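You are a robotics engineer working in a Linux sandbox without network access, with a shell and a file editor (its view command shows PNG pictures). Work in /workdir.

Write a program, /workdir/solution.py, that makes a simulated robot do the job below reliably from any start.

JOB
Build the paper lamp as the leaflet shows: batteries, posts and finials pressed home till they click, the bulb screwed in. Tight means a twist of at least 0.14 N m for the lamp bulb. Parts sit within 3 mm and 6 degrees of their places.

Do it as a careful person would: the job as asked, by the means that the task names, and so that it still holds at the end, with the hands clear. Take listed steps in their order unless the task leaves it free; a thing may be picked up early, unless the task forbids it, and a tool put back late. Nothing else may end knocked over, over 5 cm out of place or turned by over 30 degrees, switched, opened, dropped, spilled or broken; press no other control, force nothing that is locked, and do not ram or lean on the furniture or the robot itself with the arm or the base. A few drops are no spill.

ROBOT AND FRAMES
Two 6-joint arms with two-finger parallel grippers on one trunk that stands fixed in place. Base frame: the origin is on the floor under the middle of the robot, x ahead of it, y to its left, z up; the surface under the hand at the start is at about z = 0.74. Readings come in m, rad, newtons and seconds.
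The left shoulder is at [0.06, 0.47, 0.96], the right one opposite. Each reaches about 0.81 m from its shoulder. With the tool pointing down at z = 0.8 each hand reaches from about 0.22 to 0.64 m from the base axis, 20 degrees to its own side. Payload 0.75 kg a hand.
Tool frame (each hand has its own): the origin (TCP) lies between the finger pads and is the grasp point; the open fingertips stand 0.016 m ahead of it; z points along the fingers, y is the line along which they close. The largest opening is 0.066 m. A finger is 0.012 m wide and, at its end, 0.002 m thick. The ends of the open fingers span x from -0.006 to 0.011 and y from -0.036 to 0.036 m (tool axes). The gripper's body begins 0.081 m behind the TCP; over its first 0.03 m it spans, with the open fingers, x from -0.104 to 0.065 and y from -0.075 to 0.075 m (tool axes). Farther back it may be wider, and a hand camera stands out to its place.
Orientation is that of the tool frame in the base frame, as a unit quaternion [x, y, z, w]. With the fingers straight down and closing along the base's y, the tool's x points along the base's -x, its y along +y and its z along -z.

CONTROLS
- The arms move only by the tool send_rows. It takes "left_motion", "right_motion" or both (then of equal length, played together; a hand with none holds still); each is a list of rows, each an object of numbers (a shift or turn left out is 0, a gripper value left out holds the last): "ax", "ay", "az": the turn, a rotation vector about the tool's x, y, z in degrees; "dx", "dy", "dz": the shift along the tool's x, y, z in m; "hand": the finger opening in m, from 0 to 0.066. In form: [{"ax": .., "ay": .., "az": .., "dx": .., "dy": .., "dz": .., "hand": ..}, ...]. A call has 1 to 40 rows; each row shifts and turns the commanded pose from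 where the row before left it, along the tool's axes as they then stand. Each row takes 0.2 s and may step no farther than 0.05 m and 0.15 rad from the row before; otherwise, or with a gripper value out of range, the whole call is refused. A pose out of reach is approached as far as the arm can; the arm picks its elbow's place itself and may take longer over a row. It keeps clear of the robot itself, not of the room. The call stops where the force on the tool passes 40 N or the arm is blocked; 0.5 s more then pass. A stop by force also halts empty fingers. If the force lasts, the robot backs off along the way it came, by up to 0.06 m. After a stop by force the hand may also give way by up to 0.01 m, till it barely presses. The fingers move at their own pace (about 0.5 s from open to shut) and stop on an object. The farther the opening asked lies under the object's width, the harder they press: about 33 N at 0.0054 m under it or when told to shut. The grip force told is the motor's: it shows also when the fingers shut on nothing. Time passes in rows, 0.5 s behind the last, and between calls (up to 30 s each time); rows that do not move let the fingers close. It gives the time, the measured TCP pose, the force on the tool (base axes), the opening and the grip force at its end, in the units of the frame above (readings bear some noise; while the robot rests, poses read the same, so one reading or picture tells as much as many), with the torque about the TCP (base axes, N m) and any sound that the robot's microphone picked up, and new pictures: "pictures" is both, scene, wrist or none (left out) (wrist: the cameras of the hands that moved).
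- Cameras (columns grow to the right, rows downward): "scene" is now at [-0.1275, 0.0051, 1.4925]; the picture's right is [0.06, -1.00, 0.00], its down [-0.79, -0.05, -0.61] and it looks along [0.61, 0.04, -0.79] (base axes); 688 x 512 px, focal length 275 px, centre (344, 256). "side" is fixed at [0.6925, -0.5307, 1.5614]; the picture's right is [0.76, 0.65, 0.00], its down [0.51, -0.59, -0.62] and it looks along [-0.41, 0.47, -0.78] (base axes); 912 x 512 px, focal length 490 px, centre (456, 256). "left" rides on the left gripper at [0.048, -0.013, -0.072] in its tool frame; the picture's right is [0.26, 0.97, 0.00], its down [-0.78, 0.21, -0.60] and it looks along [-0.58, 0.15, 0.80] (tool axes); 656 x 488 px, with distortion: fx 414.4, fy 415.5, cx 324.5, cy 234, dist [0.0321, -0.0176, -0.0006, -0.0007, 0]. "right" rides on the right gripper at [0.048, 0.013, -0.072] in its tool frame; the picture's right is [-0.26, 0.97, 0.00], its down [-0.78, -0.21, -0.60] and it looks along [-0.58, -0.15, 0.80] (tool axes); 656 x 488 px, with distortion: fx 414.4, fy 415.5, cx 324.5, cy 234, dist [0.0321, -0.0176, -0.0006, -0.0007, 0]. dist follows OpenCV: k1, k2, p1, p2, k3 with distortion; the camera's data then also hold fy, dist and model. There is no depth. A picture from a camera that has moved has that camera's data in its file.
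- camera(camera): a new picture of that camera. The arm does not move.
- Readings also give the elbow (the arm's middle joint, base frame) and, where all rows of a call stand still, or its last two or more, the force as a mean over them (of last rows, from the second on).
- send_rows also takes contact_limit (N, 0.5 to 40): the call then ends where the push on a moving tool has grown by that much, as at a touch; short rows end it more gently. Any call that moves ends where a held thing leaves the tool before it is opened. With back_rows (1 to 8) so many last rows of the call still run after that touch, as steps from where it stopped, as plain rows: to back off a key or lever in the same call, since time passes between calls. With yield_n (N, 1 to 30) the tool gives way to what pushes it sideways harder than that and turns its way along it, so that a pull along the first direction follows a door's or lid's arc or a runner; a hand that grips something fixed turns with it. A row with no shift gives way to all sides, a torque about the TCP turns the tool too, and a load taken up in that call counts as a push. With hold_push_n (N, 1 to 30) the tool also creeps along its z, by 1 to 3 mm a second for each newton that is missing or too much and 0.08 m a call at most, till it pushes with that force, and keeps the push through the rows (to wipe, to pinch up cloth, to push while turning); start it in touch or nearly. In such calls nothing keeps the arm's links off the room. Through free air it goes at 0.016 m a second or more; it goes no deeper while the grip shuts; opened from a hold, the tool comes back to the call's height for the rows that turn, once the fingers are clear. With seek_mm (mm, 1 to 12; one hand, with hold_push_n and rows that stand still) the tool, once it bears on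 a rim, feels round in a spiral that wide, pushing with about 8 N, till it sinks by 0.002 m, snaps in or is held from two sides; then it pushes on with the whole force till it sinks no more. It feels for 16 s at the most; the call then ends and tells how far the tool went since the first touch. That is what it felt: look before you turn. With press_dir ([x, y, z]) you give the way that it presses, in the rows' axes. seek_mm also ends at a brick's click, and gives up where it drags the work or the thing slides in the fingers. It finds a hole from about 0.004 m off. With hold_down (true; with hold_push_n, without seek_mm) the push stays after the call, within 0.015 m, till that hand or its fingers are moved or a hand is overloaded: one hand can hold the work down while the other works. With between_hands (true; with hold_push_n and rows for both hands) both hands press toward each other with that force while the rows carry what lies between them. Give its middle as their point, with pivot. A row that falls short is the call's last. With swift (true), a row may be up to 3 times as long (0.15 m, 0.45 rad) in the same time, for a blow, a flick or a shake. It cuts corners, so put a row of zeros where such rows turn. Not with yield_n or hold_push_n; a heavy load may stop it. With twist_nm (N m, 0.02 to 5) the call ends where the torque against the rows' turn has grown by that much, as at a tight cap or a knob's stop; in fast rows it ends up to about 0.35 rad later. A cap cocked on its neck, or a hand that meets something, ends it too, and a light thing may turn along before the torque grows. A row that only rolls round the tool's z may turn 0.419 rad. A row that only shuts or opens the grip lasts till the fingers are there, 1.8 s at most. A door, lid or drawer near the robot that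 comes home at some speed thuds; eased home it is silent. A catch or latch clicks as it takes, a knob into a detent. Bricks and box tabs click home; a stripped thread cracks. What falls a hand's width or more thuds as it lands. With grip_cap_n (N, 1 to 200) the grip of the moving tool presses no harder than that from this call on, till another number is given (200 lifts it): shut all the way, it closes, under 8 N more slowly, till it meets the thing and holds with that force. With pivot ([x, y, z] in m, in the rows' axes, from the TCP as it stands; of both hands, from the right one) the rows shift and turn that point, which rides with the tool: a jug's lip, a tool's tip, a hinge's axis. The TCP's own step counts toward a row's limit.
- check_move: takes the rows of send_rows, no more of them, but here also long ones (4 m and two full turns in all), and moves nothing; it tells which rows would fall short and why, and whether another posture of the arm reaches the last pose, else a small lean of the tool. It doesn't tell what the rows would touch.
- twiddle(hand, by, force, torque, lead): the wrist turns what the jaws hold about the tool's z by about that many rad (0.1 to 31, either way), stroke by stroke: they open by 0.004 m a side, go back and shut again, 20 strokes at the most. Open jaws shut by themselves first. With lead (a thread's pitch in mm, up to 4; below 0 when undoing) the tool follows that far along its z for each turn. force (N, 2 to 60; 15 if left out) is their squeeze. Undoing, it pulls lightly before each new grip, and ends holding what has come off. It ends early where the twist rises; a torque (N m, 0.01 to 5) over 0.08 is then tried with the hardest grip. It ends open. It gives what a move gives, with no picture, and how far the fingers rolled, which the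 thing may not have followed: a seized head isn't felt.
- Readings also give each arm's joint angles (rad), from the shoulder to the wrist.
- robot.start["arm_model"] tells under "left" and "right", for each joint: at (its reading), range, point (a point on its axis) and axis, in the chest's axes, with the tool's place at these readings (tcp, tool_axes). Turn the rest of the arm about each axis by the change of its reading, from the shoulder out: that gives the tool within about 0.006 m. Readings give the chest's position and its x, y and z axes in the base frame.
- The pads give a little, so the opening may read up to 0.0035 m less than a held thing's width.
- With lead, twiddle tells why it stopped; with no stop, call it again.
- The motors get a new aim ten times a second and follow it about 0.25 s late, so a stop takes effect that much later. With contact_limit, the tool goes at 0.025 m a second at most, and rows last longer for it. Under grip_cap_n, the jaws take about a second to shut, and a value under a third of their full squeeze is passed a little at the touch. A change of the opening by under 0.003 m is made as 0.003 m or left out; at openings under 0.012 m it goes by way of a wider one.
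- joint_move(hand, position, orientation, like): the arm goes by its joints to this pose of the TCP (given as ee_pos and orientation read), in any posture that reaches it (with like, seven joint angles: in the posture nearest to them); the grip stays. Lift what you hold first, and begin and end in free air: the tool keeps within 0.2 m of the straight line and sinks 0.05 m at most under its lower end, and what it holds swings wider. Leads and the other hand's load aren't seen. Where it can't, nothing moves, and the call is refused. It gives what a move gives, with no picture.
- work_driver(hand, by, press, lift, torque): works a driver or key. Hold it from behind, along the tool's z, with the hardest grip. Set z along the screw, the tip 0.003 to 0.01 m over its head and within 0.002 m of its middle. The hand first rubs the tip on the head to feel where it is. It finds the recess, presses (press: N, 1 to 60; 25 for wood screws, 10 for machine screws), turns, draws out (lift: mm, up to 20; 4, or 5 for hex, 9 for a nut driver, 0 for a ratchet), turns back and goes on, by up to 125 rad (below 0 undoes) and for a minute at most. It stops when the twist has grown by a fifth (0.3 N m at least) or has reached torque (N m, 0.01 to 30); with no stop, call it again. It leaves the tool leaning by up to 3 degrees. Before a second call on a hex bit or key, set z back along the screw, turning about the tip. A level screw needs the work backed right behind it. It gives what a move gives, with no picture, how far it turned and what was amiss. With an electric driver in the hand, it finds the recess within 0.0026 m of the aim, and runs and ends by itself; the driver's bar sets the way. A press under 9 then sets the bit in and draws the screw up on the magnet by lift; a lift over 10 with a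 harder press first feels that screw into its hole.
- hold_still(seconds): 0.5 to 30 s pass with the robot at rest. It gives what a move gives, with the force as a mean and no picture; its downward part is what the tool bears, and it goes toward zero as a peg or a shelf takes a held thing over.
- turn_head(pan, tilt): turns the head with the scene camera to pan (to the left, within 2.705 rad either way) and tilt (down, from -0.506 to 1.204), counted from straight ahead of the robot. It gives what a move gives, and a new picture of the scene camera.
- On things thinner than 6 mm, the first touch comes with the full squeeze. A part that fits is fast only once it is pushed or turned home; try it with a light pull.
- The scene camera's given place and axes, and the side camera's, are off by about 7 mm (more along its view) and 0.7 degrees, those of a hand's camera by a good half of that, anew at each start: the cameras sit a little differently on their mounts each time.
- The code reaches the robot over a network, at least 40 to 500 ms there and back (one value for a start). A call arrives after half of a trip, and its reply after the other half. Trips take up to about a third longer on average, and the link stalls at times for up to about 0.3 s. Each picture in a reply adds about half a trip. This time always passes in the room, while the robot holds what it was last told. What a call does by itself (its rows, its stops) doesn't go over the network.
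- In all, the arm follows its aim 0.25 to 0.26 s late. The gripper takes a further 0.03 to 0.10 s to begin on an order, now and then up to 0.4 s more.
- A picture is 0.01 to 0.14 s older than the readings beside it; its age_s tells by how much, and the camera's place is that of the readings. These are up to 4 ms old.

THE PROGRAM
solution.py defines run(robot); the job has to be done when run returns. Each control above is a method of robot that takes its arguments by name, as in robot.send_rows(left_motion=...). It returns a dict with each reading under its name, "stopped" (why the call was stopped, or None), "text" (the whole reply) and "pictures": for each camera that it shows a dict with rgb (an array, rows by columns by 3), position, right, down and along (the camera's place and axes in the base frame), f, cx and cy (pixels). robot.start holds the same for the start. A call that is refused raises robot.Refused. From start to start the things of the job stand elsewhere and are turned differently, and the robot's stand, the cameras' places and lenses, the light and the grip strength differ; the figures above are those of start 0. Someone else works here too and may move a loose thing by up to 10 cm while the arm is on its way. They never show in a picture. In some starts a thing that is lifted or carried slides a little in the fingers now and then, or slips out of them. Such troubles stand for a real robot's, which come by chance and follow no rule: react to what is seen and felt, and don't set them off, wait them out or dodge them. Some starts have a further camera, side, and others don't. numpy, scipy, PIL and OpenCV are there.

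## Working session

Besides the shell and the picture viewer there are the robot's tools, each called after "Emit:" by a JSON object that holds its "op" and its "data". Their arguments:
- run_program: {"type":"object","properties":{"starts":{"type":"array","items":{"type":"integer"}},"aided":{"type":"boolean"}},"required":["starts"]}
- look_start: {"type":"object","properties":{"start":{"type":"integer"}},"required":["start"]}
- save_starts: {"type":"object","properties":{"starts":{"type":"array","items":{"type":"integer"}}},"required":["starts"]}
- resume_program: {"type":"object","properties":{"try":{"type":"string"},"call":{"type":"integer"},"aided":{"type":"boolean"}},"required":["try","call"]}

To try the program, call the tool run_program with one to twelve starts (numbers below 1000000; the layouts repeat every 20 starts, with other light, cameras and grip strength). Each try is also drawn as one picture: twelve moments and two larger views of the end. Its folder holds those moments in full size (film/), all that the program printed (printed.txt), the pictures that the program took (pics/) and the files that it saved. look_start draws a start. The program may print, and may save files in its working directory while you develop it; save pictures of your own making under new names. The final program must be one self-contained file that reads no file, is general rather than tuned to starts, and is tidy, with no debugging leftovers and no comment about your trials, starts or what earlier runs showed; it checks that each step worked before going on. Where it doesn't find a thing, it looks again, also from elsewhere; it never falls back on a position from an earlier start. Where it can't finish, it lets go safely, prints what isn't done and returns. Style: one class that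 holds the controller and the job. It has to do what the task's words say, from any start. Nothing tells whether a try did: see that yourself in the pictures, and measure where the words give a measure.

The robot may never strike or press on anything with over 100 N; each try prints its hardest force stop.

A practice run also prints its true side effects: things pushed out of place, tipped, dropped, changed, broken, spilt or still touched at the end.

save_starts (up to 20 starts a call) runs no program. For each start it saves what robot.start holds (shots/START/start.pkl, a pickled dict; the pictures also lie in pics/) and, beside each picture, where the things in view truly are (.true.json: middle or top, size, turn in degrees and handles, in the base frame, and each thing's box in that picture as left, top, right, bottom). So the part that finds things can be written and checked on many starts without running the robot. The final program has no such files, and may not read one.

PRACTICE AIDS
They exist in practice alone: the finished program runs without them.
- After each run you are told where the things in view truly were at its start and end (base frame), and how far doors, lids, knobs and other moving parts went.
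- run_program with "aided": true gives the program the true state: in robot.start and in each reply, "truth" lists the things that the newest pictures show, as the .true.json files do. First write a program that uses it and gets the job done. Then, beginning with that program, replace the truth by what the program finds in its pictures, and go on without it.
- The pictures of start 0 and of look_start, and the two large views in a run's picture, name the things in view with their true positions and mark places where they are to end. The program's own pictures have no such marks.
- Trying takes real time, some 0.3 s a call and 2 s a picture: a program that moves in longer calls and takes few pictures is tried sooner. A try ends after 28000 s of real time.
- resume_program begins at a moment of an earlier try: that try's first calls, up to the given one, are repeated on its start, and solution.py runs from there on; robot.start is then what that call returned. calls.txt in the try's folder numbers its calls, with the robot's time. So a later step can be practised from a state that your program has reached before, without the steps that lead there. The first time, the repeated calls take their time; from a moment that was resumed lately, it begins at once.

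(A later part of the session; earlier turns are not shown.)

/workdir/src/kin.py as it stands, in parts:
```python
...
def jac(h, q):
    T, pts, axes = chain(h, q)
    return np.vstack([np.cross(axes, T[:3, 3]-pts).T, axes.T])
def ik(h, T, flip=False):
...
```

Emit:
{"op": "run_program", "data": {"starts": [0,1,2,3]}}

```text
start 0: the program ran to its end; ended at 87 s after 65 calls; force stops 0; side effects: none; picture: runs/004_start0/film.png
truly, at the start (base frame, m): paper panel middle [0.33, -0.148, 0.816], turned 0.0 degrees; paper panel middle [0.33, -0.208, 0.816], turned 0.0 degrees; paper panel middle [0.33, -0.268, 0.816], turned 0.0 degrees; paper panel middle [0.33, -0.328, 0.816], turned 0.0 degrees; top frame middle [0.49, 0.22, 0.767], turned -90.0 degrees; lamp roof middle [0.5, -0.19, 0.771], turned -90.0 degrees; lamp battery middle [0.3, 0.079, 0.756], turned -19.0 degrees; lamp battery middle [0.344, -0.008, 0.756], turned -82.0 degrees; lamp bulb middle [0.352, -0.09, 0.765], turned 142.0 degrees; corner post middle [0.335, 0.15, 0.837], turned -90.0 degrees; brass finial middle [0.443, -0.284, 0.759], turned 18.0 degrees; corner post middle [0.335, 0.215, 0.837], turned -90.0 degrees; brass finial middle [0.578, -0.193, 0.759], turned 75.0 degrees; corner post middle [0.335, 0.28, 0.837], turned -90.0 degrees; brass finial middle [0.411, -0.154, 0.759], turned -73.0 degrees; corner post middle [0.335, 0.345, 0.837], turned -90.0 degrees
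truly, at the end (base frame, m): paper panel middle [0.33, -0.148, 0.816], turned 0.0 degrees; paper panel middle [0.33, -0.208, 0.816], turned 0.0 degrees; paper panel middle [0.33, -0.268, 0.816], turned 0.0 degrees; paper panel middle [0.33, -0.328, 0.816], turned 0.0 degrees; top frame middle [0.49, 0.22, 0.767], turned -90.0 degrees; lamp roof middle [0.5, -0.19, 0.771], turned -90.0 degrees; lamp battery middle [0.3, 0.079, 0.756], turned -19.0 degrees; lamp battery middle [0.344, -0.008, 0.756], turned -82.0 degrees; lamp bulb middle [0.352, -0.09, 0.765], turned 142.0 degrees; corner post middle [0.335, 0.15, 0.837], turned -90.0 degrees; brass finial middle [0.443, -0.284, 0.759], turned 18.0 degrees; corner post middle [0.335, 0.215, 0.837], turned -90.0 degrees; brass finial middle [0.578, -0.193, 0.759], turned 75.0 degrees; corner post middle [0.335, 0.28, 0.837], turned -90.0 degrees; brass finial middle [0.411, -0.154, 0.759], turned -73.0 degrees; corner post middle [0.335, 0.345, 0.837], turned -90.0 degrees
eal 2.04 err mm [-0.6 -2.4  2.8] rot [ 0.33 -0.06  0.03] F [-10.9, -16.0, -8.1] None
rand right clock 53.4 real 1.44 err mm [ -0.    3.3 -13.2] rot [-1.15  1.15 -0.14] F [10.8, 17.9, 3.5] None
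rand right clock 55.8 real 2.3 err mm [  0.6   2.4 -14.2] rot [-1.05  1.38  0.12] F [15.2, 12.2, 3.9] None
rand right clock 57.3 real 2.12 err mm [ 3.4  2.  -9.7] rot [-0.06  0.61  0.19] F [11.5, 11.1, -1.1] None
rand right clock 58.8 real 1.35 err mm [ 0.7 -2.9  2.6] rot [ 0.14 -0.6   0.01] F [-10.1, -10.8, -5.4] None
rand right clock 60.5 real 1.51 err mm [-2.3 -2.   3. ] rot [ 0.21 -0.44  0.24] F [-6.1, -5.6, -1.1] None
rand right clock 62.4 real 1.71 err mm [ 0.7  1.2 -8.9] rot [-0.68  1.31  0.02] F [12.4, 10.4, 2.2] None
rand right clock 63.9 real 2.1 err mm [-0.6 -2.9  3.7] rot [ 0.42 -0.74  0.01] F [-8.8, -10.1, -4.8] None
rand right clock 65.5 real 1.5 err mm [-2.2 -0.   3.5] rot [ 0.03 -0.73  0.51] F [-11.7, -12.9, -5.9] None
rand right clock 67.0 real 1.35 err mm [0.4 2.6 8.5] rot [ 1.23 -0.72 -0.26] F [0.3, -0.4, 4.7] None
rand right clock 68.7 real 1.2 err mm [-0.3  0.8 -9.5] rot [-0.94  1.12 -0.1 ] F [12.5, 11.4, 2.7] None
rand right clock 70.2 real 1.84 err mm [-1.5 -4.5  1.9] rot [ 0.01 -0.72  0.21] F [-10.8, -9.3, -5.6] None
rand right clock 72.1 real 1.71 err mm [ 1.  -2.3  6.1] rot [ 0.6  -0.38 -0.19] F [0.8, 0.3, 6.0] None
rand right clock 73.6 real 1.47 err mm [ -1.1   3.1 -13.9] rot [-0.77  1.22  0.41] F [1.4, 0.9, -7.7] None
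rand right clock 75.5 real 1.35 err mm [0.1 1.1 6.1] rot [ 0.66 -0.82 -0.06] F [-0.9, 0.1, 4.0] None
rand right clock 77.0 real 2.04 err mm [  4.2   1.  -12. ] rot [-1.24  1.04  0.32] F [13.9, 10.2, 4.6] None
rand right clock 78.7 real 1.42 err mm [-0.8 -2.3  3. ] rot [ 0.6  -0.34  0.16] F [-11.1, -9.9, -6.7] None
rand right clock 80.2 real 1.37 err mm [-1.9 -2.9  6.4] rot [0.09 0.13 0.1 ] F [-3.7, -5.9, 3.1] None
rand right clock 82.5 real 1.87 err mm [-0.8  0.1 -1.1] rot [-0.08  0.08  0.29] F [-9.5, -8.7, -7.6] None
rand right clock 83.7 real 1.73 err mm [ 1.   1.4 -9.9] rot [-1.6   0.83 -0.04] F [12.6, 13.1, 1.4] None
rand right clock 85.4 real 1.51 err mm [-3.5 -0.7  1.9] rot [-0.03  0.11  0.44] F [-10.7, -10.2, -3.9] None
rand right clock 86.7 real 1.22 err mm [ -0.4   1.4 -11.3] rot [-1.13  0.91  0.08] F [12.8, 13.4, 1.4] None
right hand would fall short: row 7, 8, 9, 10, 11, 12, 13, 14, 15, 16, 17, 18, 19, 20 (row 7: the arm is stretched; short by 0.008 m and 0.0 rad; no clear posture reaches the last pose from here)

start 1: the program ran to its end; ended at 78 s after 65 calls; force stops 0; side effects: none; picture: runs/004_start1/film.png
truly, at the start (base frame, m): paper panel middle [0.33, -0.198, 0.816], turned 0.0 degrees; paper panel middle [0.33, -0.258, 0.816], turned 0.0 degrees; paper panel middle [0.33, -0.318, 0.816], turned 0.0 degrees; paper panel middle [0.33, -0.378, 0.816], turned 0.0 degrees; top frame middle [0.49, 0.17, 0.767], turned -90.0 degrees; lamp roof middle [0.532, -0.268, 0.771], turned -17.0 degrees; lamp battery middle [0.282, -0.141, 0.756], turned -83.0 degrees; lamp battery middle [0.364, -0.152, 0.756], turned -24.0 degrees; lamp bulb middle [0.371, -0.039, 0.765], turned 29.0 degrees; corner post middle [0.335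, 0.1, 0.837], turned -90.0 degrees; brass finial middle [0.321, -0.161, 0.759], turned 41.0 degrees; corner post middle [0.335, 0.165, 0.837], turned -90.0 degrees; brass finial middle [0.341, -0.44, 0.759], turned -25.0 degrees; corner post middle [0.335, 0.23, 0.837], turned -90.0 degrees; brass finial middle [0.429, -0.328, 0.759], turned -16.0 degrees; corner post middle [0.335, 0.295, 0.837], turned -90.0 degrees
truly, at the end (base frame, m): paper panel middle [0.33, -0.198, 0.816], turned 0.0 degrees; paper panel middle [0.33, -0.258, 0.816], turned 0.0 degrees; paper panel middle [0.33, -0.318, 0.816], turned 0.0 degrees; paper panel middle [0.33, -0.378, 0.816], turned 0.0 degrees; top frame middle [0.49, 0.17, 0.767], turned -90.0 degrees; lamp roof middle [0.532, -0.268, 0.771], turned -17.0 degrees; lamp battery middle [0.282, -0.141, 0.756], turned -83.0 degrees; lamp battery middle [0.364, -0.152, 0.756], turned -24.0 degrees; lamp bulb middle [0.371, -0.039, 0.765], turned 29.0 degrees; corner post middle [0.335, 0.1, 0.837], turned -90.0 degrees; brass finial middle [0.321, -0.161, 0.759], turned 41.0 degrees; corner post middle [0.335, 0.165, 0.837], turned -90.0 degrees; brass finial middle [0.341, -0.44, 0.759], turned -25.0 degrees; corner post middle [0.335, 0.23, 0.837], turned -90.0 degrees; brass finial middle [0.429, -0.328, 0.759], turned -16.0 degrees; corner post middle [0.335, 0.295, 0.837], turned -90.0 degrees
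l 1.31 err mm [-0.8 -1.5  1.1] rot [-0.39 -0.46  0.08] F [-10.9, -16.0, -10.0] None
rand right clock 47.7 real 2.01 err mm [  1.4   2.2 -11.9] rot [-1.25  0.94 -0.41] F [11.5, 17.0, 4.0] None
rand right clock 50.0 real 2.06 err mm [  0.3   2.4 -13.5] rot [-1.41  0.94 -0.29] F [14.4, 12.6, 3.1] None
rand right clock 51.3 real 1.45 err mm [ 2.7  3.  -8.5] rot [-0.52  0.4  -0.15] F [11.8, 10.6, -0.7] None
rand right clock 52.7 real 1.34 err mm [-0.6 -1.9  0.1] rot [-0.48 -0.58  0.01] F [-9.1, -11.7, -5.8] None
rand right clock 54.0 real 1.86 err mm [-1.3 -1.6  1.1] rot [-0.52 -1.04 -0.16] F [-12.0, -10.7, -5.7] None
rand right clock 55.8 real 1.86 err mm [ 0.6  2.8 -8.3] rot [-1.03  0.92  0.  ] F [11.1, 11.3, 2.1] None
rand right clock 57.1 real 1.25 err mm [-0.3 -2.3  1.6] rot [-0.14 -0.89  0.06] F [-8.8, -11.1, -5.4] None
rand right clock 58.6 real 1.28 err mm [-1.7 -0.7  1.4] rot [-0.28 -0.92  0.59] F [-13.3, -13.8, -7.5] None
rand right clock 60.0 real 2.08 err mm [0.1 3.2 7.7] rot [ 0.53 -1.11 -0.4 ] F [0.3, 1.1, 4.0] None
rand right clock 61.5 real 1.44 err mm [ 0.7  2.3 -9.2] rot [-1.29  0.84 -0.27] F [12.9, 11.8, 1.8] None
rand right clock 63.0 real 1.58 err mm [ 0.6 -3.   1.5] rot [-0.55 -0.72 -0.19] F [-12.3, -12.1, -7.2] None
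rand right clock 64.8 real 1.56 err mm [ 3.1 -1.5  6.6] rot [-0.09 -0.7  -0.55] F [2.7, 1.5, 5.9] None
rand right clock 66.1 real 1.81 err mm [ -0.5   2.8 -15.6] rot [-1.33  1.08  0.46] F [0.2, 0.8, -6.4] None
rand right clock 67.8 real 1.39 err mm [0.6 1.  6.9] rot [ 0.1  -0.95 -0.19] F [2.2, 2.2, 5.2] None
rand right clock 69.2 real 1.03 err mm [  3.5  -0.2 -10.6] rot [-1.48  0.44 -0.09] F [13.4, 10.2, 3.4] None
rand right clock 70.7 real 1.22 err mm [-1.2 -1.6  1.9] rot [-0.2  -0.45  0.03] F [-11.6, -10.8, -7.2] None
rand right clock 72.0 real 1.76 err mm [ 0.7 -1.3  5.7] rot [-0.18 -0.28 -0.01] F [0.4, 0.9, 4.6] None
rand right clock 74.2 real 1.5 err mm [-1.2  0.9 -4.1] rot [-0.64  0.02 -0.1 ] F [-8.1, -8.0, -7.6] None
rand right clock 75.3 real 1.1 err mm [ 0.7  1.3 -8.8] rot [-1.74  0.54 -0.06] F [11.4, 13.2, 2.3] None
rand right clock 76.8 real 1.47 err mm [-3.5 -1.3  1.7] rot [-0.76 -0.21  0.28] F [-11.5, -11.3, -3.9] None
rand right clock 78.0 real 1.72 err mm [ 0.9  2.3 -9.3] rot [-1.6   0.27 -0.17] F [10.7, 13.2, 2.1] None
right hand would fall short: row 7, 8, 9, 10, 11, 12, 13, 14, 15, 16, 17, 18, 19, 20 (row 7: the arm is stretched; short by 0.008 m and 0.0 rad; no clear posture reaches the last pose from here)

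start 2: the program ran to its end; ended at 79 s after 65 calls; force stops 0; side effects: none; picture: runs/004_start2/film.png
truly, at the start (base frame, m): paper panel middle [0.33, -0.148, 0.816], turned 0.0 degrees; paper panel middle [0.33, -0.208, 0.816], turned 0.0 degrees; paper panel middle [0.33, -0.268, 0.816], turned 0.0 degrees; paper panel middle [0.33, -0.328, 0.816], turned 0.0 degrees; top frame middle [0.49, 0.22, 0.767], turned -90.0 degrees; lamp roof middle [0.455, -0.208, 0.771], turned -89.0 degrees; lamp battery middle [0.362, 0.112, 0.756], turned 50.0 degrees; lamp battery middle [0.291, 0.038, 0.756], turned -90.0 degrees; lamp bulb middle [0.367, -0.064, 0.765], turned 96.0 degrees; corner post middle [0.335, 0.15, 0.837], turned -90.0 degrees; brass finial middle [0.423, -0.335, 0.759], turned -94.0 degrees; corner post middle [0.335, 0.215, 0.837], turned -90.0 degrees; brass finial middle [0.541, -0.151, 0.759], turned 51.0 degrees; corner post middle [0.335, 0.28, 0.837], turned -90.0 degrees; brass finial middle [0.531, -0.275, 0.759], turned -89.0 degrees; corner post middle [0.335, 0.345, 0.837], turned -90.0 degrees
truly, at the end (base frame, m): paper panel middle [0.33, -0.148, 0.816], turned 0.0 degrees; paper panel middle [0.33, -0.208, 0.816], turned 0.0 degrees; paper panel middle [0.33, -0.268, 0.816], turned 0.0 degrees; paper panel middle [0.33, -0.328, 0.816], turned 0.0 degrees; top frame middle [0.49, 0.22, 0.767], turned -90.0 degrees; lamp roof middle [0.455, -0.208, 0.771], turned -89.0 degrees; lamp battery middle [0.362, 0.112, 0.756], turned 50.0 degrees; lamp battery middle [0.291, 0.038, 0.756], turned -90.0 degrees; lamp bulb middle [0.367, -0.064, 0.765], turned 96.0 degrees; corner post middle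 [0.335, 0.15, 0.837], turned -90.0 degrees; brass finial middle [0.423, -0.335, 0.759], turned -94.0 degrees; corner post middle [0.335, 0.215, 0.837], turned -90.0 degrees; brass finial middle [0.541, -0.151, 0.759], turned 51.0 degrees; corner post middle [0.335, 0.28, 0.837], turned -90.0 degrees; brass finial middle [0.531, -0.275, 0.759], turned -89.0 degrees; corner post middle [0.335, 0.345, 0.837], turned -90.0 degrees
3 real 1.45 err mm [-1.2 -3.1  5.1] rot [ 0.33 -0.06  0.03] F [-11.9, -17.4, -9.6] None
rand right clock 48.6 real 1.97 err mm [ 1.1  2.6 -6.8] rot [-0.68  0.69 -0.23] F [9.4, 15.6, 4.4] None
rand right clock 51.0 real 2.1 err mm [  2.3   2.5 -12. ] rot [-0.77  1.11 -0.08] F [15.3, 13.4, 4.0] None
rand right clock 52.3 real 1.17 err mm [ 2.5  0.3 -7.2] rot [-0.05  0.98  0.06] F [12.3, 11.4, -0.2] None
rand right clock 53.7 real 1.35 err mm [-1.4 -7.   2.1] rot [-0.08 -0.3  -0.05] F [-9.9, -13.0, -6.2] None
rand right clock 55.1 real 2.14 err mm [-1.4 -2.4  2. ] rot [ 0.26 -0.51 -0.03] F [-12.9, -10.8, -6.4] None
rand right clock 56.9 real 1.65 err mm [-0.8  0.7 -7.9] rot [-0.53  1.16 -0.35] F [13.6, 11.6, 3.1] None
rand right clock 58.2 real 1.32 err mm [-2.  -3.3  1.9] rot [ 0.12 -0.45 -0.14] F [-10.8, -11.9, -5.9] None
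rand right clock 59.8 real 1.39 err mm [-2.2  0.5  2.9] rot [ 0.09 -0.34  0.18] F [-14.3, -14.0, -8.0] None
rand right clock 61.1 real 1.96 err mm [0.4 3.  6.7] rot [ 1.02 -0.81 -0.12] F [2.3, 1.1, 4.3] None
rand right clock 62.6 real 1.44 err mm [ 0.7  1.8 -9. ] rot [-0.62  1.01 -0.18] F [13.9, 12.4, 2.1] None
rand right clock 64.0 real 1.3 err mm [-2.  -2.2  2.2] rot [ 0.06 -0.45  0.14] F [-11.4, -11.5, -7.4] None
rand right clock 65.7 real 1.65 err mm [1.2 1.1 9.1] rot [ 0.71 -0.54 -0.57] F [0.1, -1.2, 4.9] None
rand right clock 67.1 real 2.09 err mm [  0.5   1.5 -17.5] rot [-0.81  1.32  0.53] F [0.7, 0.9, -8.4] None
rand right clock 68.8 real 1.77 err mm [0.7 0.3 7.5] rot [ 0.68 -0.55 -0.24] F [1.0, 2.8, 6.4] None
rand right clock 70.2 real 1.41 err mm [  3.9  -0.3 -10. ] rot [-0.86  1.04  0.26] F [14.6, 11.2, 4.3] None
rand right clock 71.8 real 1.55 err mm [ 0.  -2.8  3.7] rot [ 0.45 -0.13 -0.09] F [-11.8, -12.3, -7.4] None
rand right clock 73.1 real 1.63 err mm [-3.2 -1.7  6.6] rot [ 0.37  0.18 -0.06] F [-3.5, -5.0, 2.0] None
rand right clock 75.2 real 1.48 err mm [-1.9  0.8 -6.9] rot [-0.49  0.3  -0.1 ] F [-7.5, -6.9, -8.5] None
rand right clock 76.4 real 1.2 err mm [ -1.6  -0.7 -10.1] rot [-1.23  0.85 -0.15] F [11.5, 14.6, 2.5] None
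rand right clock 77.9 real 1.14 err mm [-4.5 -1.8 -0.4] rot [0.07 0.01 0.12] F [-12.4, -11.6, -4.8] None
rand right clock 79.1 real 2.02 err mm [ 0.5  1.7 -6.9] rot [-0.89  0.42 -0.31] F [12.0, 11.9, 2.0] None
right hand would fall short: row 7, 8, 9, 10, 11, 12, 13, 14, 15, 16, 17, 18, 19, 20 (row 7: the arm is stretched; short by 0.007 m and 0.0 rad; no clear posture reaches the last pose from here)

start 3: the program ran to its end; ended at 69 s after 65 calls; force stops 0; side effects: none; picture: runs/004_start3/film.png
truly, at the start (base frame, m): paper panel middle [0.38, -0.148, 0.816], turned 0.0 degrees; paper panel middle [0.38, -0.208, 0.816], turned 0.0 degrees; paper panel middle [0.38, -0.268, 0.816], turned 0.0 degrees; paper panel middle [0.38, -0.328, 0.816], turned 0.0 degrees; top frame middle [0.54, 0.22, 0.767], turned -90.0 degrees; lamp roof middle [0.512, -0.181, 0.771], turned 63.0 degrees; lamp battery middle [0.353, -0.049, 0.756], turned -47.0 degrees; lamp battery middle [0.433, -0.054, 0.756], turned 31.0 degrees; lamp bulb middle [0.346, 0.014, 0.765], turned 147.0 degrees; corner post middle [0.385, 0.15, 0.837], turned -90.0 degrees; brass finial middle [0.57, -0.348, 0.759], turned -160.0 degrees; corner post middle [0.385, 0.215, 0.837], turned -90.0 degrees; brass finial middle [0.623, -0.31, 0.759], turned 153.0 degrees; corner post middle [0.385, 0.28, 0.837], turned -90.0 degrees; brass finial middle [0.54, -0.289, 0.759], turned -13.0 degrees; corner post middle [0.385, 0.345, 0.837], turned -90.0 degrees
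truly, at the end (base frame, m): paper panel middle [0.38, -0.148, 0.816], turned 0.0 degrees; paper panel middle [0.38, -0.208, 0.816], turned 0.0 degrees; paper panel middle [0.38, -0.268, 0.816], turned 0.0 degrees; paper panel middle [0.38, -0.328, 0.816], turned 0.0 degrees; top frame middle [0.54, 0.22, 0.767], turned -90.0 degrees; lamp roof middle [0.512, -0.181, 0.771], turned 63.0 degrees; lamp battery middle [0.353, -0.049, 0.756], turned -47.0 degrees; lamp battery middle [0.433, -0.054, 0.756], turned 31.0 degrees; lamp bulb middle [0.346, 0.014, 0.765], turned 147.0 degrees; corner post middle [0.385, 0.15, 0.837], turned -90.0 degrees; brass finial middle [0.57, -0.348, 0.759], turned -160.0 degrees; corner post middle [0.385, 0.215, 0.837], turned -90.0 degrees; brass finial middle [0.623, -0.31, 0.759], turned 153.0 degrees; corner post middle [0.385, 0.28, 0.837], turned -90.0 degrees; brass finial middle [0.54, -0.289, 0.759], turned -13.0 degrees; corner post middle [0.385, 0.345, 0.837], turned -90.0 degrees
 real 1.41 err mm [-0.1 -2.2  1.1] rot [-0.01 -0.19  0.13] F [-11.0, -15.1, -9.1] None
rand right clock 41.6 real 1.96 err mm [  1.8   2.4 -10.3] rot [-1.09  0.97  0.01] F [10.7, 17.2, 2.9] None
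rand right clock 43.8 real 1.76 err mm [ 1.1  1.8 -8.1] rot [-0.94  0.65  0.15] F [11.3, 9.5, 4.6] None
rand right clock 45.0 real 1.15 err mm [ 4.   2.7 -7. ] rot [-0.13  0.31 -0.06] F [11.4, 9.8, 0.1] None
rand right clock 46.2 real 1.11 err mm [-0.2 -3.6  2.8] rot [-0.15 -0.45 -0.07] F [-10.2, -12.2, -5.8] None
rand right clock 47.4 real 1.83 err mm [-1.  -1.4  2.7] rot [-0.14 -0.79  0.03] F [-11.2, -10.8, -5.6] None
rand right clock 49.0 real 1.4 err mm [ 0.6  1.3 -6.5] rot [-0.72  0.78  0.08] F [11.4, 10.2, 4.3] None
rand right clock 50.2 real 1.09 err mm [-0.1 -1.3  0.1] rot [-0.02 -0.51  0.21] F [-9.0, -10.7, -5.8] None
rand right clock 51.6 real 1.18 err mm [-1.4  0.5  0.8] rot [-0.39 -0.47  0.59] F [-13.9, -13.3, -7.7] None
rand right clock 52.8 real 1.87 err mm [-0.1  2.   6.9] rot [ 0.97 -0.7  -0.12] F [1.3, 2.4, 3.8] None
rand right clock 54.2 real 1.32 err mm [ 1.   1.7 -8.5] rot [-0.85  0.92 -0.11] F [12.1, 10.4, 2.3] None
rand right clock 55.4 real 1.27 err mm [-0.3 -4.   0.8] rot [-0.24 -0.67  0.2 ] F [-11.6, -11.1, -6.7] None
rand right clock 57.0 real 1.47 err mm [ 1.8 -1.2  7.8] rot [ 0.44 -0.54 -0.34] F [2.9, 2.0, 6.2] None
rand right clock 58.2 real 1.87 err mm [ -2.3   2.  -13.7] rot [-0.97  1.17  0.28] F [-0.5, 0.0, -7.6] None
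rand right clock 59.8 real 1.54 err mm [-0.1 -0.4  7.2] rot [ 0.25 -0.76 -0.07] F [2.0, 2.8, 6.3] None
rand right clock 61.0 real 1.24 err mm [ 2.3 -0.2 -9.3] rot [-1.14  0.72  0.27] F [10.6, 9.6, 4.0] None
rand right clock 62.4 real 1.04 err mm [-1.5 -1.9  2.2] rot [ 0.07 -0.49 -0.05] F [-12.0, -10.2, -7.0] None
rand right clock 63.6 real 1.8 err mm [-0.4 -3.3  6.3] rot [ 0.18 -0.45  0.06] F [1.1, 1.5, 5.0] None
rand right clock 65.6 real 1.89 err mm [-1.2 -1.4 -0.3] rot [-0.31 -0.35  0.18] F [-8.2, -8.5, -6.5] None
rand right clock 66.6 real 1.0 err mm [ 1.3  0.3 -7.7] rot [-1.37  0.55 -0.14] F [10.5, 13.4, 2.9] None
rand right clock 68.0 real 1.38 err mm [-4.9 -0.8  2.6] rot [-0.12  0.08  0.31] F [-11.9, -10.1, -4.9] None
rand right clock 69.0 real 1.67 err mm [ 0.6  0.4 -8.5] rot [-1.39  0.35 -0.13] F [12.3, 12.7, 2.0] None
right hand would fall short: row 7, 8, 9, 10, 11, 12, 13, 14, 15, 16, 17, 18, 19, 20 (row 7: the arm is stretched; short by 0.008 m and 0.0 rad; no clear posture reaches the last pose from here)
```

```bash
cd /workdir/runs; ls; ls -la *_start0/ | tail -20; cat $(ls -d *_start0 | tail -1)/printed.txt | cut -c1-200
```

```text
002_start1
003_start0
004_start0
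004_start1
004_start2
004_start3
drwxr-xr-x 4 agent agent    4096 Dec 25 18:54 .
drwxr-xr-x 8 agent agent    4096 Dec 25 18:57 ..
-rw-r--r-- 1 agent agent     367 Jan  1  1970 calls.txt
drwxr-xr-x 2 agent agent    4096 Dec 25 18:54 film
-rw-r--r-- 1 agent agent 1410924 Jan  1  1970 film.png
drwxr-xr-x 2 agent agent    4096 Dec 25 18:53 pics
-rw-r--r-- 1 agent agent    4223 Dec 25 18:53 printed.txt
-rw-r--r-- 1 agent agent    2869 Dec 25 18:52 solution.py

004_start0/:
total 1512
drwxr-xr-x 4 agent agent    4096 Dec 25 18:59 .
drwxr-xr-x 8 agent agent    4096 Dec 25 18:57 ..
-rw-r--r-- 1 agent agent    1288 Jan  1  1970 calls.txt
drwxr-xr-x 2 agent agent    4096 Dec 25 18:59 film
-rw-r--r-- 1 agent agent 1359745 Jan  1  1970 film.png
-rw-r--r-- 1 agent agent  147569 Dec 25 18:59 log.pkl
drwxr-xr-x 2 agent agent    4096 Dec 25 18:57 pics
-rw-r--r-- 1 agent agent    6968 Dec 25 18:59 printed.txt
-rw-r--r-- 1 agent agent    5242 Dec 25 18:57 solution.py
/workdir/runs/004_start0 2 True
matmul 0.04422497749328613
py 0.12299323081970215
 left clock 1.9 real 1.84 err mm [ 1.4 -2.8 -4.3] rot [0.12 0.66 0.12] F [11.4, -7.5, 5.6] None
 right clock 4.0 real 1.87 err mm [-3.7 -2.1  4.6] rot [-0.32  0.1  -0.3 ] F [-11.8, -10.8, -4.0] None
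[-0.0026 -0.0011  0.0046]
step right clock 8.0 real 1.64 err mm [-1.6  0.2  6.6] rot [ 0.14 -0.36  0.22] F [-1.8, -1.1, 4.0] None
step right clock 9.0 real 0.95 err mm [-1.   0.3  8.1] rot [ 0.42 -0.4   0.17] F [0.6, 1.0, 7.2] None
step right clock 10.1 real 0.98 err mm [-1.2  0.6  7.9] rot [ 0.3  -0.42  0.12] F [0.7, 1.9, 5.5] None
step right clock 11.3 real 1.07 err mm [-0.6  1.   7.9] rot [ 0.42 -0.4   0.17] F [-0.1, 1.0, 5.6] None
step right clock 12.4 real 0.86 err mm [-0.5  1.   6.8] rot [ 0.25 -0.32  0.23] F [1.7, 2.4, 6.3] None
step right clock 13.5 real 1.6 err mm [-0.7  0.8  5.6] rot [ 0.3  -0.42  0.12] F [2.1, 2.0, 5.6] None
step right clock 14.5 real 0.96 err mm [-0.6  1.   6.7] rot [ 0.3  -0.42  0.12] F [2.4, 2.3, 6.9] None
step right clock 15.6 real 0.93 err mm [-0.6  0.6  6.7] rot [ 0.25 -0.32  0.23] F [2.1, 2.7, 6.4] None
step right clock 16.7 real 1.02 err mm [-0.6  0.6  4.3] rot [ 0.25 -0.32  0.23] F [-0.9, -1.7, 3.4] None
step right clock 17.8 real 0.94 err mm [-0.9  0.4  2. ] rot [ 0.12 -0.25  0.12] F [-10.8, -10.2, -4.9] None
step right clock 18.9 real 1.59 err mm [-1.1  0.   1.1] rot [-0.04 -0.19  0.21] F [-11.5, -11.2, -5.1] None
step right clock 20.0 real 0.99 err mm [-1.3 -0.1 -0.4] rot [-0.08 -0.08  0.22] F [-10.8, -10.3, -7.1] None
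step right clock 21.0 real 0.97 err mm [-1.4 -0.2 -0.4] rot [-0.12  0.03  0.22] F [-10.3, -11.5, -6.6] None
step right clock 22.1 real 0.95 err mm [-1.2  0.   0.2] rot [-0.08 -0.08  0.22] F [-11.3, -10.8, -6.0] None
step right clock 23.2 real 0.95 err mm [-1.2 -0.2 -1.1] rot [-0.11  0.05  0.08] F [-9.8, -10.5, -5.9] None
step right clock 24.3 real 1.39 err mm [-1.5 -0.3 -1.1] rot [-0.11  0.05  0.08] F [-9.1, -10.6, -7.4] None
step right clock 25.4 real 0.82 err mm [-1.2 -0.2 -0.7] rot [-0.11  0.05  0.08] F [-10.0, -10.7, -7.3] None
step right clock 26.5 real 0.93 err mm [-1.3 -0.1 -1.3] rot [-0.11  0.05  0.08] F [-10.1, -11.1, -7.3] None
step right clock 27.5 real 0.72 err mm [ 0.7 -0.1 -1.1] rot [-0.11  0.05  0.08] F [-4.1, -4.2, -3.6] None
step right clock 28.6 real 0.84 err mm [ 2.   0.5 -1.1] rot [-0.12  0.03  0.22] F [5.4, 5.6, 4.4] None
step right clock 29.7 real 1.38 err mm [ 2.3  0.2 -3.7] rot [-0.49  0.39  0.18] F [9.1, 9.4, 4.9] None
step right clock 30.8 real 0.97 err mm [ 2.4  0.5 -5.7] rot [-0.68  0.56  0.17] F [10.9, 10.8, 5.6] None
step right clock 31.9 real 0.94 err mm [ 2.1  0.8 -8.5] rot [-0.79  0.88  0.19] F [12.2, 11.9, 5.2] None
step right clock 33.0 real 0.97 err mm [  2.5   0.7 -11.6] rot [-1.09  1.03  0.13] F [13.1, 13.6, 3.9] None
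step right clock 34.0 real 0.78 err mm [  2.    1.  -13.6] rot [-1.27  1.21  0.13] F [14.4, 16.3, 3.7] None
step right clock 35.1 real 1.6 err mm [  2.4   0.9 -14.3] rot [-1.27  1.21  0.13] F [15.5, 16.1, 4.1] None
step right clock 36.2 real 1.02 err mm [ -0.1   1.1 -13.9] rot [-1.27  1.21  0.13] F [1.5, 1.4, -5.8] None
step right clock 37.3 real 1.03 err mm [ -0.9   1.5 -12.1] rot [-1.05  0.93  0.13] F [-3.6, -2.7, -6.2] None
step right clock 38.4 real 0.98 err mm [ -1.5   0.4 -11.4] rot [-1.01  0.81  0.16] F [-3.6, -3.3, -7.2] None
step right clock 39.4 real 1.01 err mm [-0.6  0.5 -7.6] rot [-0.64  0.46  0.17] F [-6.6, -4.7, -7.7] None
step right clock 40.5 real 1.48 err mm [-1.3  0.5 -4.6] rot [-0.45  0.28  0.17] F [-8.2, -7.8, -7.7] None
step right clock 41.6 real 0.9 err mm [-1.1  0.5 -1.1] rot [-0.12  0.03  0.22] F [-9.5, -10.2, -6.5] None
step right clock 42.7 real 1.04 err mm [-1.7  0.2  0.7] rot [-0.04 -0.19  0.21] F [-12.3, -11.2, -6.0] None
step right clock 43.8 real 0.78 err mm [-1.9 -0.1  3.6] rot [ 0.12 -0.25  0.12] F [-14.1, -12.8, -6.4] None
step right clock 44.9 real 1.01 err mm [-2.  -0.6  2.8] rot [ 0.12 -0.25  0.12] F [-14.3, -12.8, -6.4] None
step right clock 46.0 real 1.53 err mm [-2.   0.4  3.3] rot [ 0.12 -0.25  0.12] F [-13.8, -14.0, -6.1] None
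rand right clock 47.2 real 1.14 err mm [  6.9   1.8 -11.6] rot [-1.04  0.35 -0.47] F [12.5, 12.8, 2.2] None
rand right clock 48.9 real 1.58 err mm [-1.9  1.   3.3] rot [ 0.33 -0.24 -0.21] F [-13.0, -12.8, -8.4] None
rand right clock 50.2 real 1.05 err mm [ 1.2 -0.6 -2.4] rot [-0.18  0.63  0.21] F [7.4, 7.6, 5.7] None
rand right clock 51.9 real 2.04 err mm [-0.6 -2.4  2.8] rot [ 0.33 -0.06  0.03] F [-10.9, -16.0, -8.1] None
rand right clock 53.4 real 1.44 err mm [ -0.    3.3 -13.2] rot [-1.15  1.15 -0.14] F [10.8, 17.9, 3.5] None
rand right clock 55.8 real 2.3 err mm [  0.6   2.4 -14.2] rot [-1.05  1.38  0.12] F [15.2, 12.2, 3.9] None
rand right clock 57.3 real 2.12 err mm [ 3.4  2.  -9.7] rot [-0.06  0.61  0.19] F [11.5, 11.1, -1.1] None
rand right clock 58.8 real 1.35 err mm [ 0.7 -2.9  2.6] rot [ 0.14 -0.6   0.01] F [-10.1, -10.8, -5.4] None
rand right clock 60.5 real 1.51 err mm [-2.3 -2.   3. ] rot [ 0.21 -0.44  0.24] F [-6.1, -5.6, -1.1] None
rand right clock 62.4 real 1.71 err mm [ 0.7  1.2 -8.9] rot [-0.68  1.31  0.02] F [12.4, 10.4, 2.2] None
rand right clock 63.9 real 2.1 err mm [-0.6 -2.9  3.7] rot [ 0.42 -0.74  0.01] F [-8.8, -10.1, -4.8] None
rand right clock 65.5 real 1.5 err mm [-2.2 -0.   3.5] rot [ 0.03 -0.73  0.51] F [-11.7, -12.9, -5.9] None
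rand right clock 67.0 real 1.35 err mm [0.4 2.6 8.5] rot [ 1.23 -0.72 -0.26] F [0.3, -0.4, 4.7] None
rand right clock 68.7 real 1.2 err mm [-0.3  0.8 -9.5] rot [-0.94  1.12 -0.1 ] F [12.5, 11.4, 2.7] None
rand right clock 70.2 real 1.84 err mm [-1.5 -4.5  1.9] rot [ 0.01 -0.72  0.21] F [-10.8, -9.3, -5.6] None
rand right clock 72.1 real 1.71 err mm [ 1.  -2.3  6.1] rot [ 0.6  -0.38 -0.19] F [0.8, 0.3, 6.0] None
rand right clock 73.6 real 1.47 err mm [ -1.1   3.1 -13.9] rot [-0.77  1.22  0.41] F [1.4, 0.9, -7.7] None
rand right clock 75.5 real 1.35 err mm [0.1 1.1 6.1] rot [ 0.66 -0.82 -0.06] F [-0.9, 0.1, 4.0] None
rand right clock 77.0 real 2.04 err mm [  4.2   1.  -12. ] rot [-1.24  1.04  0.32] F [13.9, 10.2, 4.6] None
rand right clock 78.7 real 1.42 err mm [-0.8 -2.3  3. ] rot [ 0.6  -0.34  0.16] F [-11.1, -9.9, -6.7] None
rand right clock 80.2 real 1.37 err mm [-1.9 -2.9  6.4] rot [0.09 0.13 0.1 ] F [-3.7, -5.9, 3.1] None
rand right clock 82.5 real 1.87 err mm [-0.8  0.1 -1.1] rot [-0.08  0.08  0.29] F [-9.5, -8.7, -7.6] None
rand right clock 83.7 real 1.73 err mm [ 1.   1.4 -9.9] rot [-1.6   0.83 -0.04] F [12.6, 13.1, 1.4] None
rand right clock 85.4 real 1.51 err mm [-3.5 -0.7  1.9] rot [-0.03  0.11  0.44] F [-10.7, -10.2, -3.9] None
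rand right clock 86.7 real 1.22 err mm [ -0.4   1.4 -11.3] rot [-1.13  0.91  0.08] F [12.8, 13.4, 1.4] None
right hand would fall short: row 7, 8, 9, 10, 11, 12, 13, 14, 15, 16, 17, 18, 19, 20 (row 7: the arm is stretched; short by 0.008 m and 0.0 rad; no clear posture reaches the last pose from here)
```

```bash
cd /workdir; cat > /tmp/t.py <<'E'
import sys; sys.path.insert(0,'src')
from kin import *
import pickle
np.set_printoptions(precision=1,suppress=True,linewidth=200)
h='right'
for s in (0,3):
    L=[e for e in pickle.load(open(f'runs/004_start{s}/log.pkl','rb')) if e['h']==h]
    E=[];TA=[];DQ=[];prev=None
    for e in L:
        qc=ik(h,e['cmd'][h]); q=np.delete(e[h+'_joint angles'],2)
        tau=jac(h,q).T@np.r_[e[h+'_force'],e[h+'_wrist_torque']]
        dq=qc-prev if prev is not None else qc*0; prev=qc
        E.append(qc-q);TA.append(tau);DQ.append(dq)
        if s==0: print(e['tag'][:4].ljust(4),' '.join('%6.1f'%v for v in dq*1e3),'|',' '.join('%5.1f'%v for v in (qc-q)*1e3),'|',' '.join('%5.2f'%v for v in tau))
    E=np.array(E);TA=np.array(TA)
    for j in range(6):
        A=np.c_[TA[:,j],np.ones(len(E))]; c=np.linalg.lstsq(A,E[:,j],rcond=None)[0]
        print(j,'kp %.1f off %.1f mrad res %.2f mrad'%(1/c[0],c[1]*1e3,np.std(A@c-E[:,j])*1e3))
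E
python3 /tmp/t.py
```

```text
        0.0    0.0    0.0   -0.0    0.0    0.0 |  -4.7  10.8   0.1   4.9 -16.4 -10.4 |  0.46  1.39  4.88  0.17  3.66  0.01
hold    0.0    0.0    0.0    0.0    0.0    0.0 |  -2.7   8.8   4.1   0.9 -12.4  -0.4 |  0.10  0.72  3.51  0.03  2.84  0.04
step    0.0    0.1    6.4   -0.1   -6.6    0.2 |  -2.7   6.9   8.5   0.8 -10.9  -0.2 |  0.24 -1.86 -0.68 -0.01  0.52 -0.01
step    0.0    0.2    6.4   -0.1   -6.6    0.2 |  -2.7   7.1  12.9   0.8 -11.5   0.0 |  0.16 -3.24 -2.36 -0.02 -0.20 -0.04
step    0.0    0.2    6.3   -0.1   -6.5    0.2 |  -2.7   7.4  12.2   0.7 -11.0   0.2 |  0.44 -2.31 -1.90  0.07 -0.24 -0.04
step    0.0    0.3    6.2   -0.1   -6.5    0.2 |  -2.7   4.7  18.4   0.6 -14.5   2.4 |  0.38 -2.42 -1.67  0.09  0.01  0.00
step    0.0    0.3    6.1   -0.1   -6.5    0.2 |  -2.7   5.0  14.5   0.6 -12.0   2.6 |  0.24 -2.70 -2.42 -0.03 -0.50 -0.04
step    0.0    0.4    6.1   -0.1   -6.5    0.2 |  -2.7   5.4   9.6   0.5  -8.5   2.8 | -0.09 -2.33 -2.16 -0.10 -0.45  0.01
step    0.0    0.4    6.0   -0.1   -6.4    0.2 |  -2.7   3.8  14.6   0.5 -10.9   3.0 | -0.07 -2.96 -2.68 -0.08 -0.57 -0.01
step    0.0    0.5    5.9   -0.1   -6.4    0.2 |  -2.7   4.3  13.5   0.4 -10.3   3.2 |  0.19 -2.75 -2.57 -0.03 -0.60 -0.03
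step    0.0   -0.5   -5.9    0.1    6.4   -0.2 |  -2.7   3.8   7.6   0.5  -3.9   3.0 | -0.26 -1.74 -0.71 -0.19  0.29 -0.04
step    0.0   -0.4   -6.0    0.1    6.4   -0.2 |  -2.7   3.4   1.6   0.5   0.5   2.8 |  0.33  1.42  4.44  0.20  2.75  0.02
step    0.0   -0.4   -6.1    0.1    6.5   -0.2 |  -2.7   3.0  -1.5   0.6  -2.0   2.6 |  0.29  1.42  4.72  0.11  2.97 -0.05
step    0.0   -0.3   -6.1    0.1    6.5   -0.2 |  -2.7   2.7  -5.6   0.6   1.5   2.4 |  0.31  2.48  5.16  0.15  2.83  0.00
step    0.0   -0.3   -6.2    0.1    6.5   -0.2 |  -2.7   2.4  -2.8   0.7   1.0   2.2 | -0.28  2.19  5.09 -0.07  2.94 -0.03
step    0.0   -0.2   -6.3    0.1    6.5   -0.2 |  -1.7   0.1  -1.1   0.8  -1.5   2.0 |  0.35  1.87  4.90  0.15  2.96 -0.05
step    0.0   -0.2   -6.4    0.1    6.6   -0.2 |  -1.7  -0.1  -5.5   0.8   2.1   1.8 | -0.11  1.84  4.57  0.02  2.68 -0.02
step    0.0   -0.1   -6.4    0.1    6.6   -0.2 |  -1.7  -0.2  -4.9   0.9   1.6   1.6 | -0.48  2.63  5.00 -0.10  2.70  0.05
step    0.0   -0.1   -6.5    0.1    6.6   -0.2 |  -1.7  -0.3  -2.4   0.9  -0.7  -0.6 | -0.14  2.53  5.10 -0.02  2.85 -0.00
step    0.0   -0.0   -6.6    0.1    6.6   -0.2 |  -1.7  -0.4  -4.0   1.0   0.9  -0.8 | -0.24  2.43  5.09 -0.05  2.87 -0.01
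step    3.1   -5.3    8.2   -0.9   -2.8    3.3 |   1.4  -5.7   4.2   0.1  -1.9   4.5 |  0.04  1.18  2.10  0.02  1.00 -0.03
step    3.1   -5.3    8.1   -0.9   -2.8    3.4 |   3.6 -11.0  12.3  -0.7  -4.7   5.9 |  0.05 -1.83 -3.10 -0.01 -1.77 -0.03
step    3.2   -5.2    8.0   -0.9   -2.7    3.4 |   2.7 -16.2  13.4  -1.6  -7.4   7.2 | -0.04 -1.44 -4.00 -0.02 -2.48  0.01
step    3.2   -5.2    8.0   -0.9   -2.7    3.4 |   2.9 -21.4  16.3  -2.5 -10.1   7.6 | -0.19 -1.55 -4.58 -0.06 -2.81 -0.02
step    3.2   -5.1    7.9   -0.9   -2.6    3.4 |   2.1 -26.5  13.2  -1.3 -11.7   6.1 | -0.32 -1.30 -4.83 -0.12 -3.12 -0.01
step    3.2   -5.1    7.8   -0.9   -2.6    3.4 |   3.3 -29.6  11.0  -2.2  -7.2   7.5 | -0.07 -0.54 -4.77  0.02 -3.39 -0.00
step    3.2   -5.1    7.7   -0.9   -2.5    3.5 |   1.6 -32.7   9.7  -1.1  -7.7   7.0 |  0.37 -0.44 -5.45  0.15 -4.05 -0.02
step    3.3   -5.0    7.6   -0.9   -2.5    3.5 |   2.8 -34.7  10.3  -2.0  -8.2   7.5 | -0.14 -0.57 -5.68 -0.07 -4.12 -0.02
step   -3.3    5.0   -7.6    0.9    2.5   -3.5 |  -1.4 -29.7   2.7  -1.1  -3.7   2.0 | -0.06  2.99  1.51  0.07 -0.20  0.01
step   -3.2    5.1   -7.7    0.9    2.5   -3.5 |  -3.7 -22.6  -1.0  -0.2  -1.2   0.5 |  0.37  2.74  2.88  0.23  0.96  0.04
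step   -3.2    5.1   -7.8    0.9    2.6   -3.4 |  -2.9 -17.5  -5.8   0.7   1.3   0.1 |  0.14  3.28  3.37  0.12  1.15  0.04
step   -3.2    5.1   -7.9    0.9    2.6   -3.4 |  -3.1 -12.4  -4.7   1.5   1.9   0.6 |  0.76  3.11  3.91  0.30  1.53  0.03
step   -3.2    5.2   -8.0    0.9    2.7   -3.4 |  -4.3  -7.2  -3.6   2.4   0.6   0.2 |  0.27  2.88  4.56  0.12  2.17  0.01
step   -3.2    5.2   -8.0    0.9    2.7   -3.4 |  -2.4  -2.0   0.3   1.3   0.3   0.9 | -0.14  2.07  4.63 -0.05  2.64  0.03
step   -3.1    5.3   -8.1    0.9    2.8   -3.4 |  -3.6   3.3  -2.8   2.1   1.1  -0.5 |  0.52  1.61  4.93  0.23  3.11  0.04
step   -3.1    5.3   -8.2    0.9    2.8   -3.3 |  -2.7   6.6  -1.0   1.0  -1.1   1.2 |  0.65  1.63  5.50  0.25  3.60 -0.03
step   -3.1    5.4   -8.3    0.9    2.9   -3.3 |  -2.8   9.0  -5.4   1.8  -0.2   0.9 |  0.66  1.66  5.55  0.25  3.65  0.01
step   -3.1    5.4   -8.4    0.8    2.9   -3.3 |  -3.9   7.4  -1.8   1.7  -0.3  -0.4 |  0.01  1.46  5.50  0.01  3.73  0.02
rand   23.7 -160.9  170.5  131.3   38.0  -25.4 |   5.8 -35.5  15.7   6.9   2.7  -1.8 | -0.62 -0.16 -4.78 -0.12 -4.00  0.02
rand  -67.4  104.4 -174.4 -106.4  139.5  -76.9 |  -3.6   4.9   3.3  -0.5  -0.8  -6.8 | -0.16  2.00  5.57  0.07  3.45  0.05
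rand   41.3  -14.6  117.5 -135.3 -151.6  174.2 |   5.7  -9.7   6.8  -7.7  -7.4  10.4 |  0.28 -1.80 -3.75 -0.05 -1.93 -0.03
rand   97.6   39.3 -188.4  -13.8  150.6    1.3 |   4.3  10.7  -6.6  -4.5   1.2   6.7 | -1.19  1.63  5.43 -0.05  3.71 -0.05
rand  118.0  -42.9  218.3 -385.1  -30.0  145.6 |  -1.7 -32.3   7.6  -6.7  -3.9   0.2 |  2.04  0.06 -4.89 -0.40 -3.80 -0.04
rand -343.4  -97.9  122.5  683.9 -571.8 -333.1 |  -1.1 -29.2   4.1  -1.8  -6.7   2.2 | -0.39 -0.18 -5.08  0.06 -3.27 -0.02
rand  139.2 -133.2  263.4 -438.7   94.4  183.0 |   7.2 -24.4   2.5  -9.5  15.7  10.1 |  0.59  0.80 -3.97 -0.16 -3.24 -0.00
rand   15.1   98.7 -170.3  128.3   95.7    6.3 |   2.3   9.3  -7.8   4.8   6.4   2.5 | -0.29  1.31  4.95  0.15  2.71 -0.06
rand  -48.6   61.2 -109.4  315.4  167.5 -162.9 |  -0.3  13.5 -10.2   1.2   2.9   2.6 |  0.36  0.06  2.23 -0.10  1.68 -0.00
rand  -91.0 -221.9  324.1  -86.2 -343.4 -199.1 |   0.7 -25.4   7.9  -5.1  -8.5   0.5 | -0.11  0.23 -4.42  0.16 -2.72  0.05
rand  159.5  159.5 -245.6 -107.0  320.0  488.6 |   0.2  17.1 -11.8   4.9   9.5   0.1 | -0.13  1.13  4.46  0.14  2.59  0.02
rand  -43.7  196.5 -308.5   61.9  138.3   52.7 |  -5.5  10.6  -5.2   7.9   0.9   3.8 | -0.16  1.55  5.12 -0.23  3.35 -0.04
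rand  -81.2   16.5   82.0  -36.1    9.8 -376.6 |  -0.8  10.1   8.7  -7.3   2.7  -2.8 | -0.31 -2.37 -1.58  0.01 -0.17  0.08
rand  -32.3 -274.4  395.5   -5.5 -327.9 -110.3 |  -2.1 -23.3   3.3   2.2  -4.2  -3.1 |  0.37 -0.33 -4.94  0.20 -2.93  0.06
rand   48.2  118.6 -329.6  151.7  233.8  262.3 |   2.1  18.3 -21.3   5.9   9.6  10.2 |  0.48  1.17  4.48 -0.17  2.75 -0.04
rand   53.8   39.4  225.1  -25.5 -309.8  -58.7 |   5.9  12.7  -0.2  -1.6  -3.3   1.5 | -0.18 -2.54 -1.94  0.10 -0.15  0.04
rand  -33.3  -59.2 -247.9 -185.9  400.6  200.1 |  -4.3 -22.5 -10.1  -4.5   7.3   1.6 | -0.08  3.38  1.94  0.12 -0.37  0.00
rand  -86.5   54.1  152.7  179.0 -135.3 -505.9 |  -1.8  10.6   2.6  -0.5   3.0  -2.4 |  0.30 -1.72 -1.00  0.13  0.15  0.01
rand   21.6 -178.5   69.9   68.4 -179.6  303.3 |   3.8 -33.0  11.5  -0.1  -6.6  12.0 | -0.89 -0.39 -4.95 -0.06 -3.16 -0.04
rand   17.8   89.4 -151.4 -193.3  249.8   48.2 |   5.6  14.4 -10.9  -6.5   7.2   9.2 | -0.12  1.31  4.84  0.02  2.82 -0.06
rand  226.4  133.1   62.2 -301.5 -433.0  649.0 |   2.0  14.5  -0.6  -8.0 -13.8  11.2 | -0.74 -1.68  0.64 -0.11  1.28  0.05
rand -111.9  -13.4 -237.6  214.9  697.4 -535.0 |  -1.8  -0.9  -3.2   0.9   0.7   3.2 |  0.24  1.96  4.32  0.30  2.23  0.02
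rand  -11.7 -106.3  308.3   64.1 -335.0  -86.8 |  -3.6 -32.1  14.1   7.9 -12.3  -5.7 |  0.05  0.20 -4.71 -0.21 -3.37 -0.00
rand  -35.0   65.3 -139.4 -153.9 -101.3  133.9 |  -3.6   9.1  -5.2  -3.0  -5.7   6.2 | -0.43  1.34  4.91  0.33  3.45  0.01
rand   -7.8  -34.4  148.0  181.3 -111.3 -167.3 |  -4.3 -25.3   4.7   5.2  -3.9  -4.1 |  0.37  0.16 -4.78 -0.01 -3.19 -0.04
0 kp -473.5 off -0.7 mrad res 2.96 mrad
1 kp -2592.2 off -4.7 mrad res 16.02 mrad
2 kp -624.6 off 3.6 mrad res 5.23 mrad
3 kp 499.9 off -0.1 mrad res 3.56 mrad
4 kp 1128.9 off -3.4 mrad res 6.15 mrad
5 kp -20.6 off 2.2 mrad res 3.94 mrad
0 kp -695.1 off -2.4 mrad res 2.42 mrad
1 kp 1521.1 off -3.9 mrad res 13.86 mrad
2 kp -607.7 off 3.7 mrad res 4.82 mrad
3 kp 1085.7 off 6.0 mrad res 3.79 mrad
4 kp 1179.3 off -4.9 mrad res 4.96 mrad
5 kp -38.0 off -1.7 mrad res 3.62 mrad
```

```bash
cd /workdir; cat > /tmp/t.py <<'E'
import cv2,numpy as np,pickle
out=[]
for h in ('left','right'):
    ims=np.array([pickle.load(open(f'shots/{s}/start.pkl','rb'))['pictures'][h]['rgb'][...,::-1] for s in range(20)])
    m=(ims.max(-1)<60).mean(0)
    out.append(np.hstack([cv2.cvtColor((255-m*255).astype('u1'),8),(255*(ims[5]/255.)**0.45).astype('u1')]))
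cv2.imwrite('v/a.png',np.vstack(out))
E
python3 /tmp/t.py
```

```text
(no output)
```

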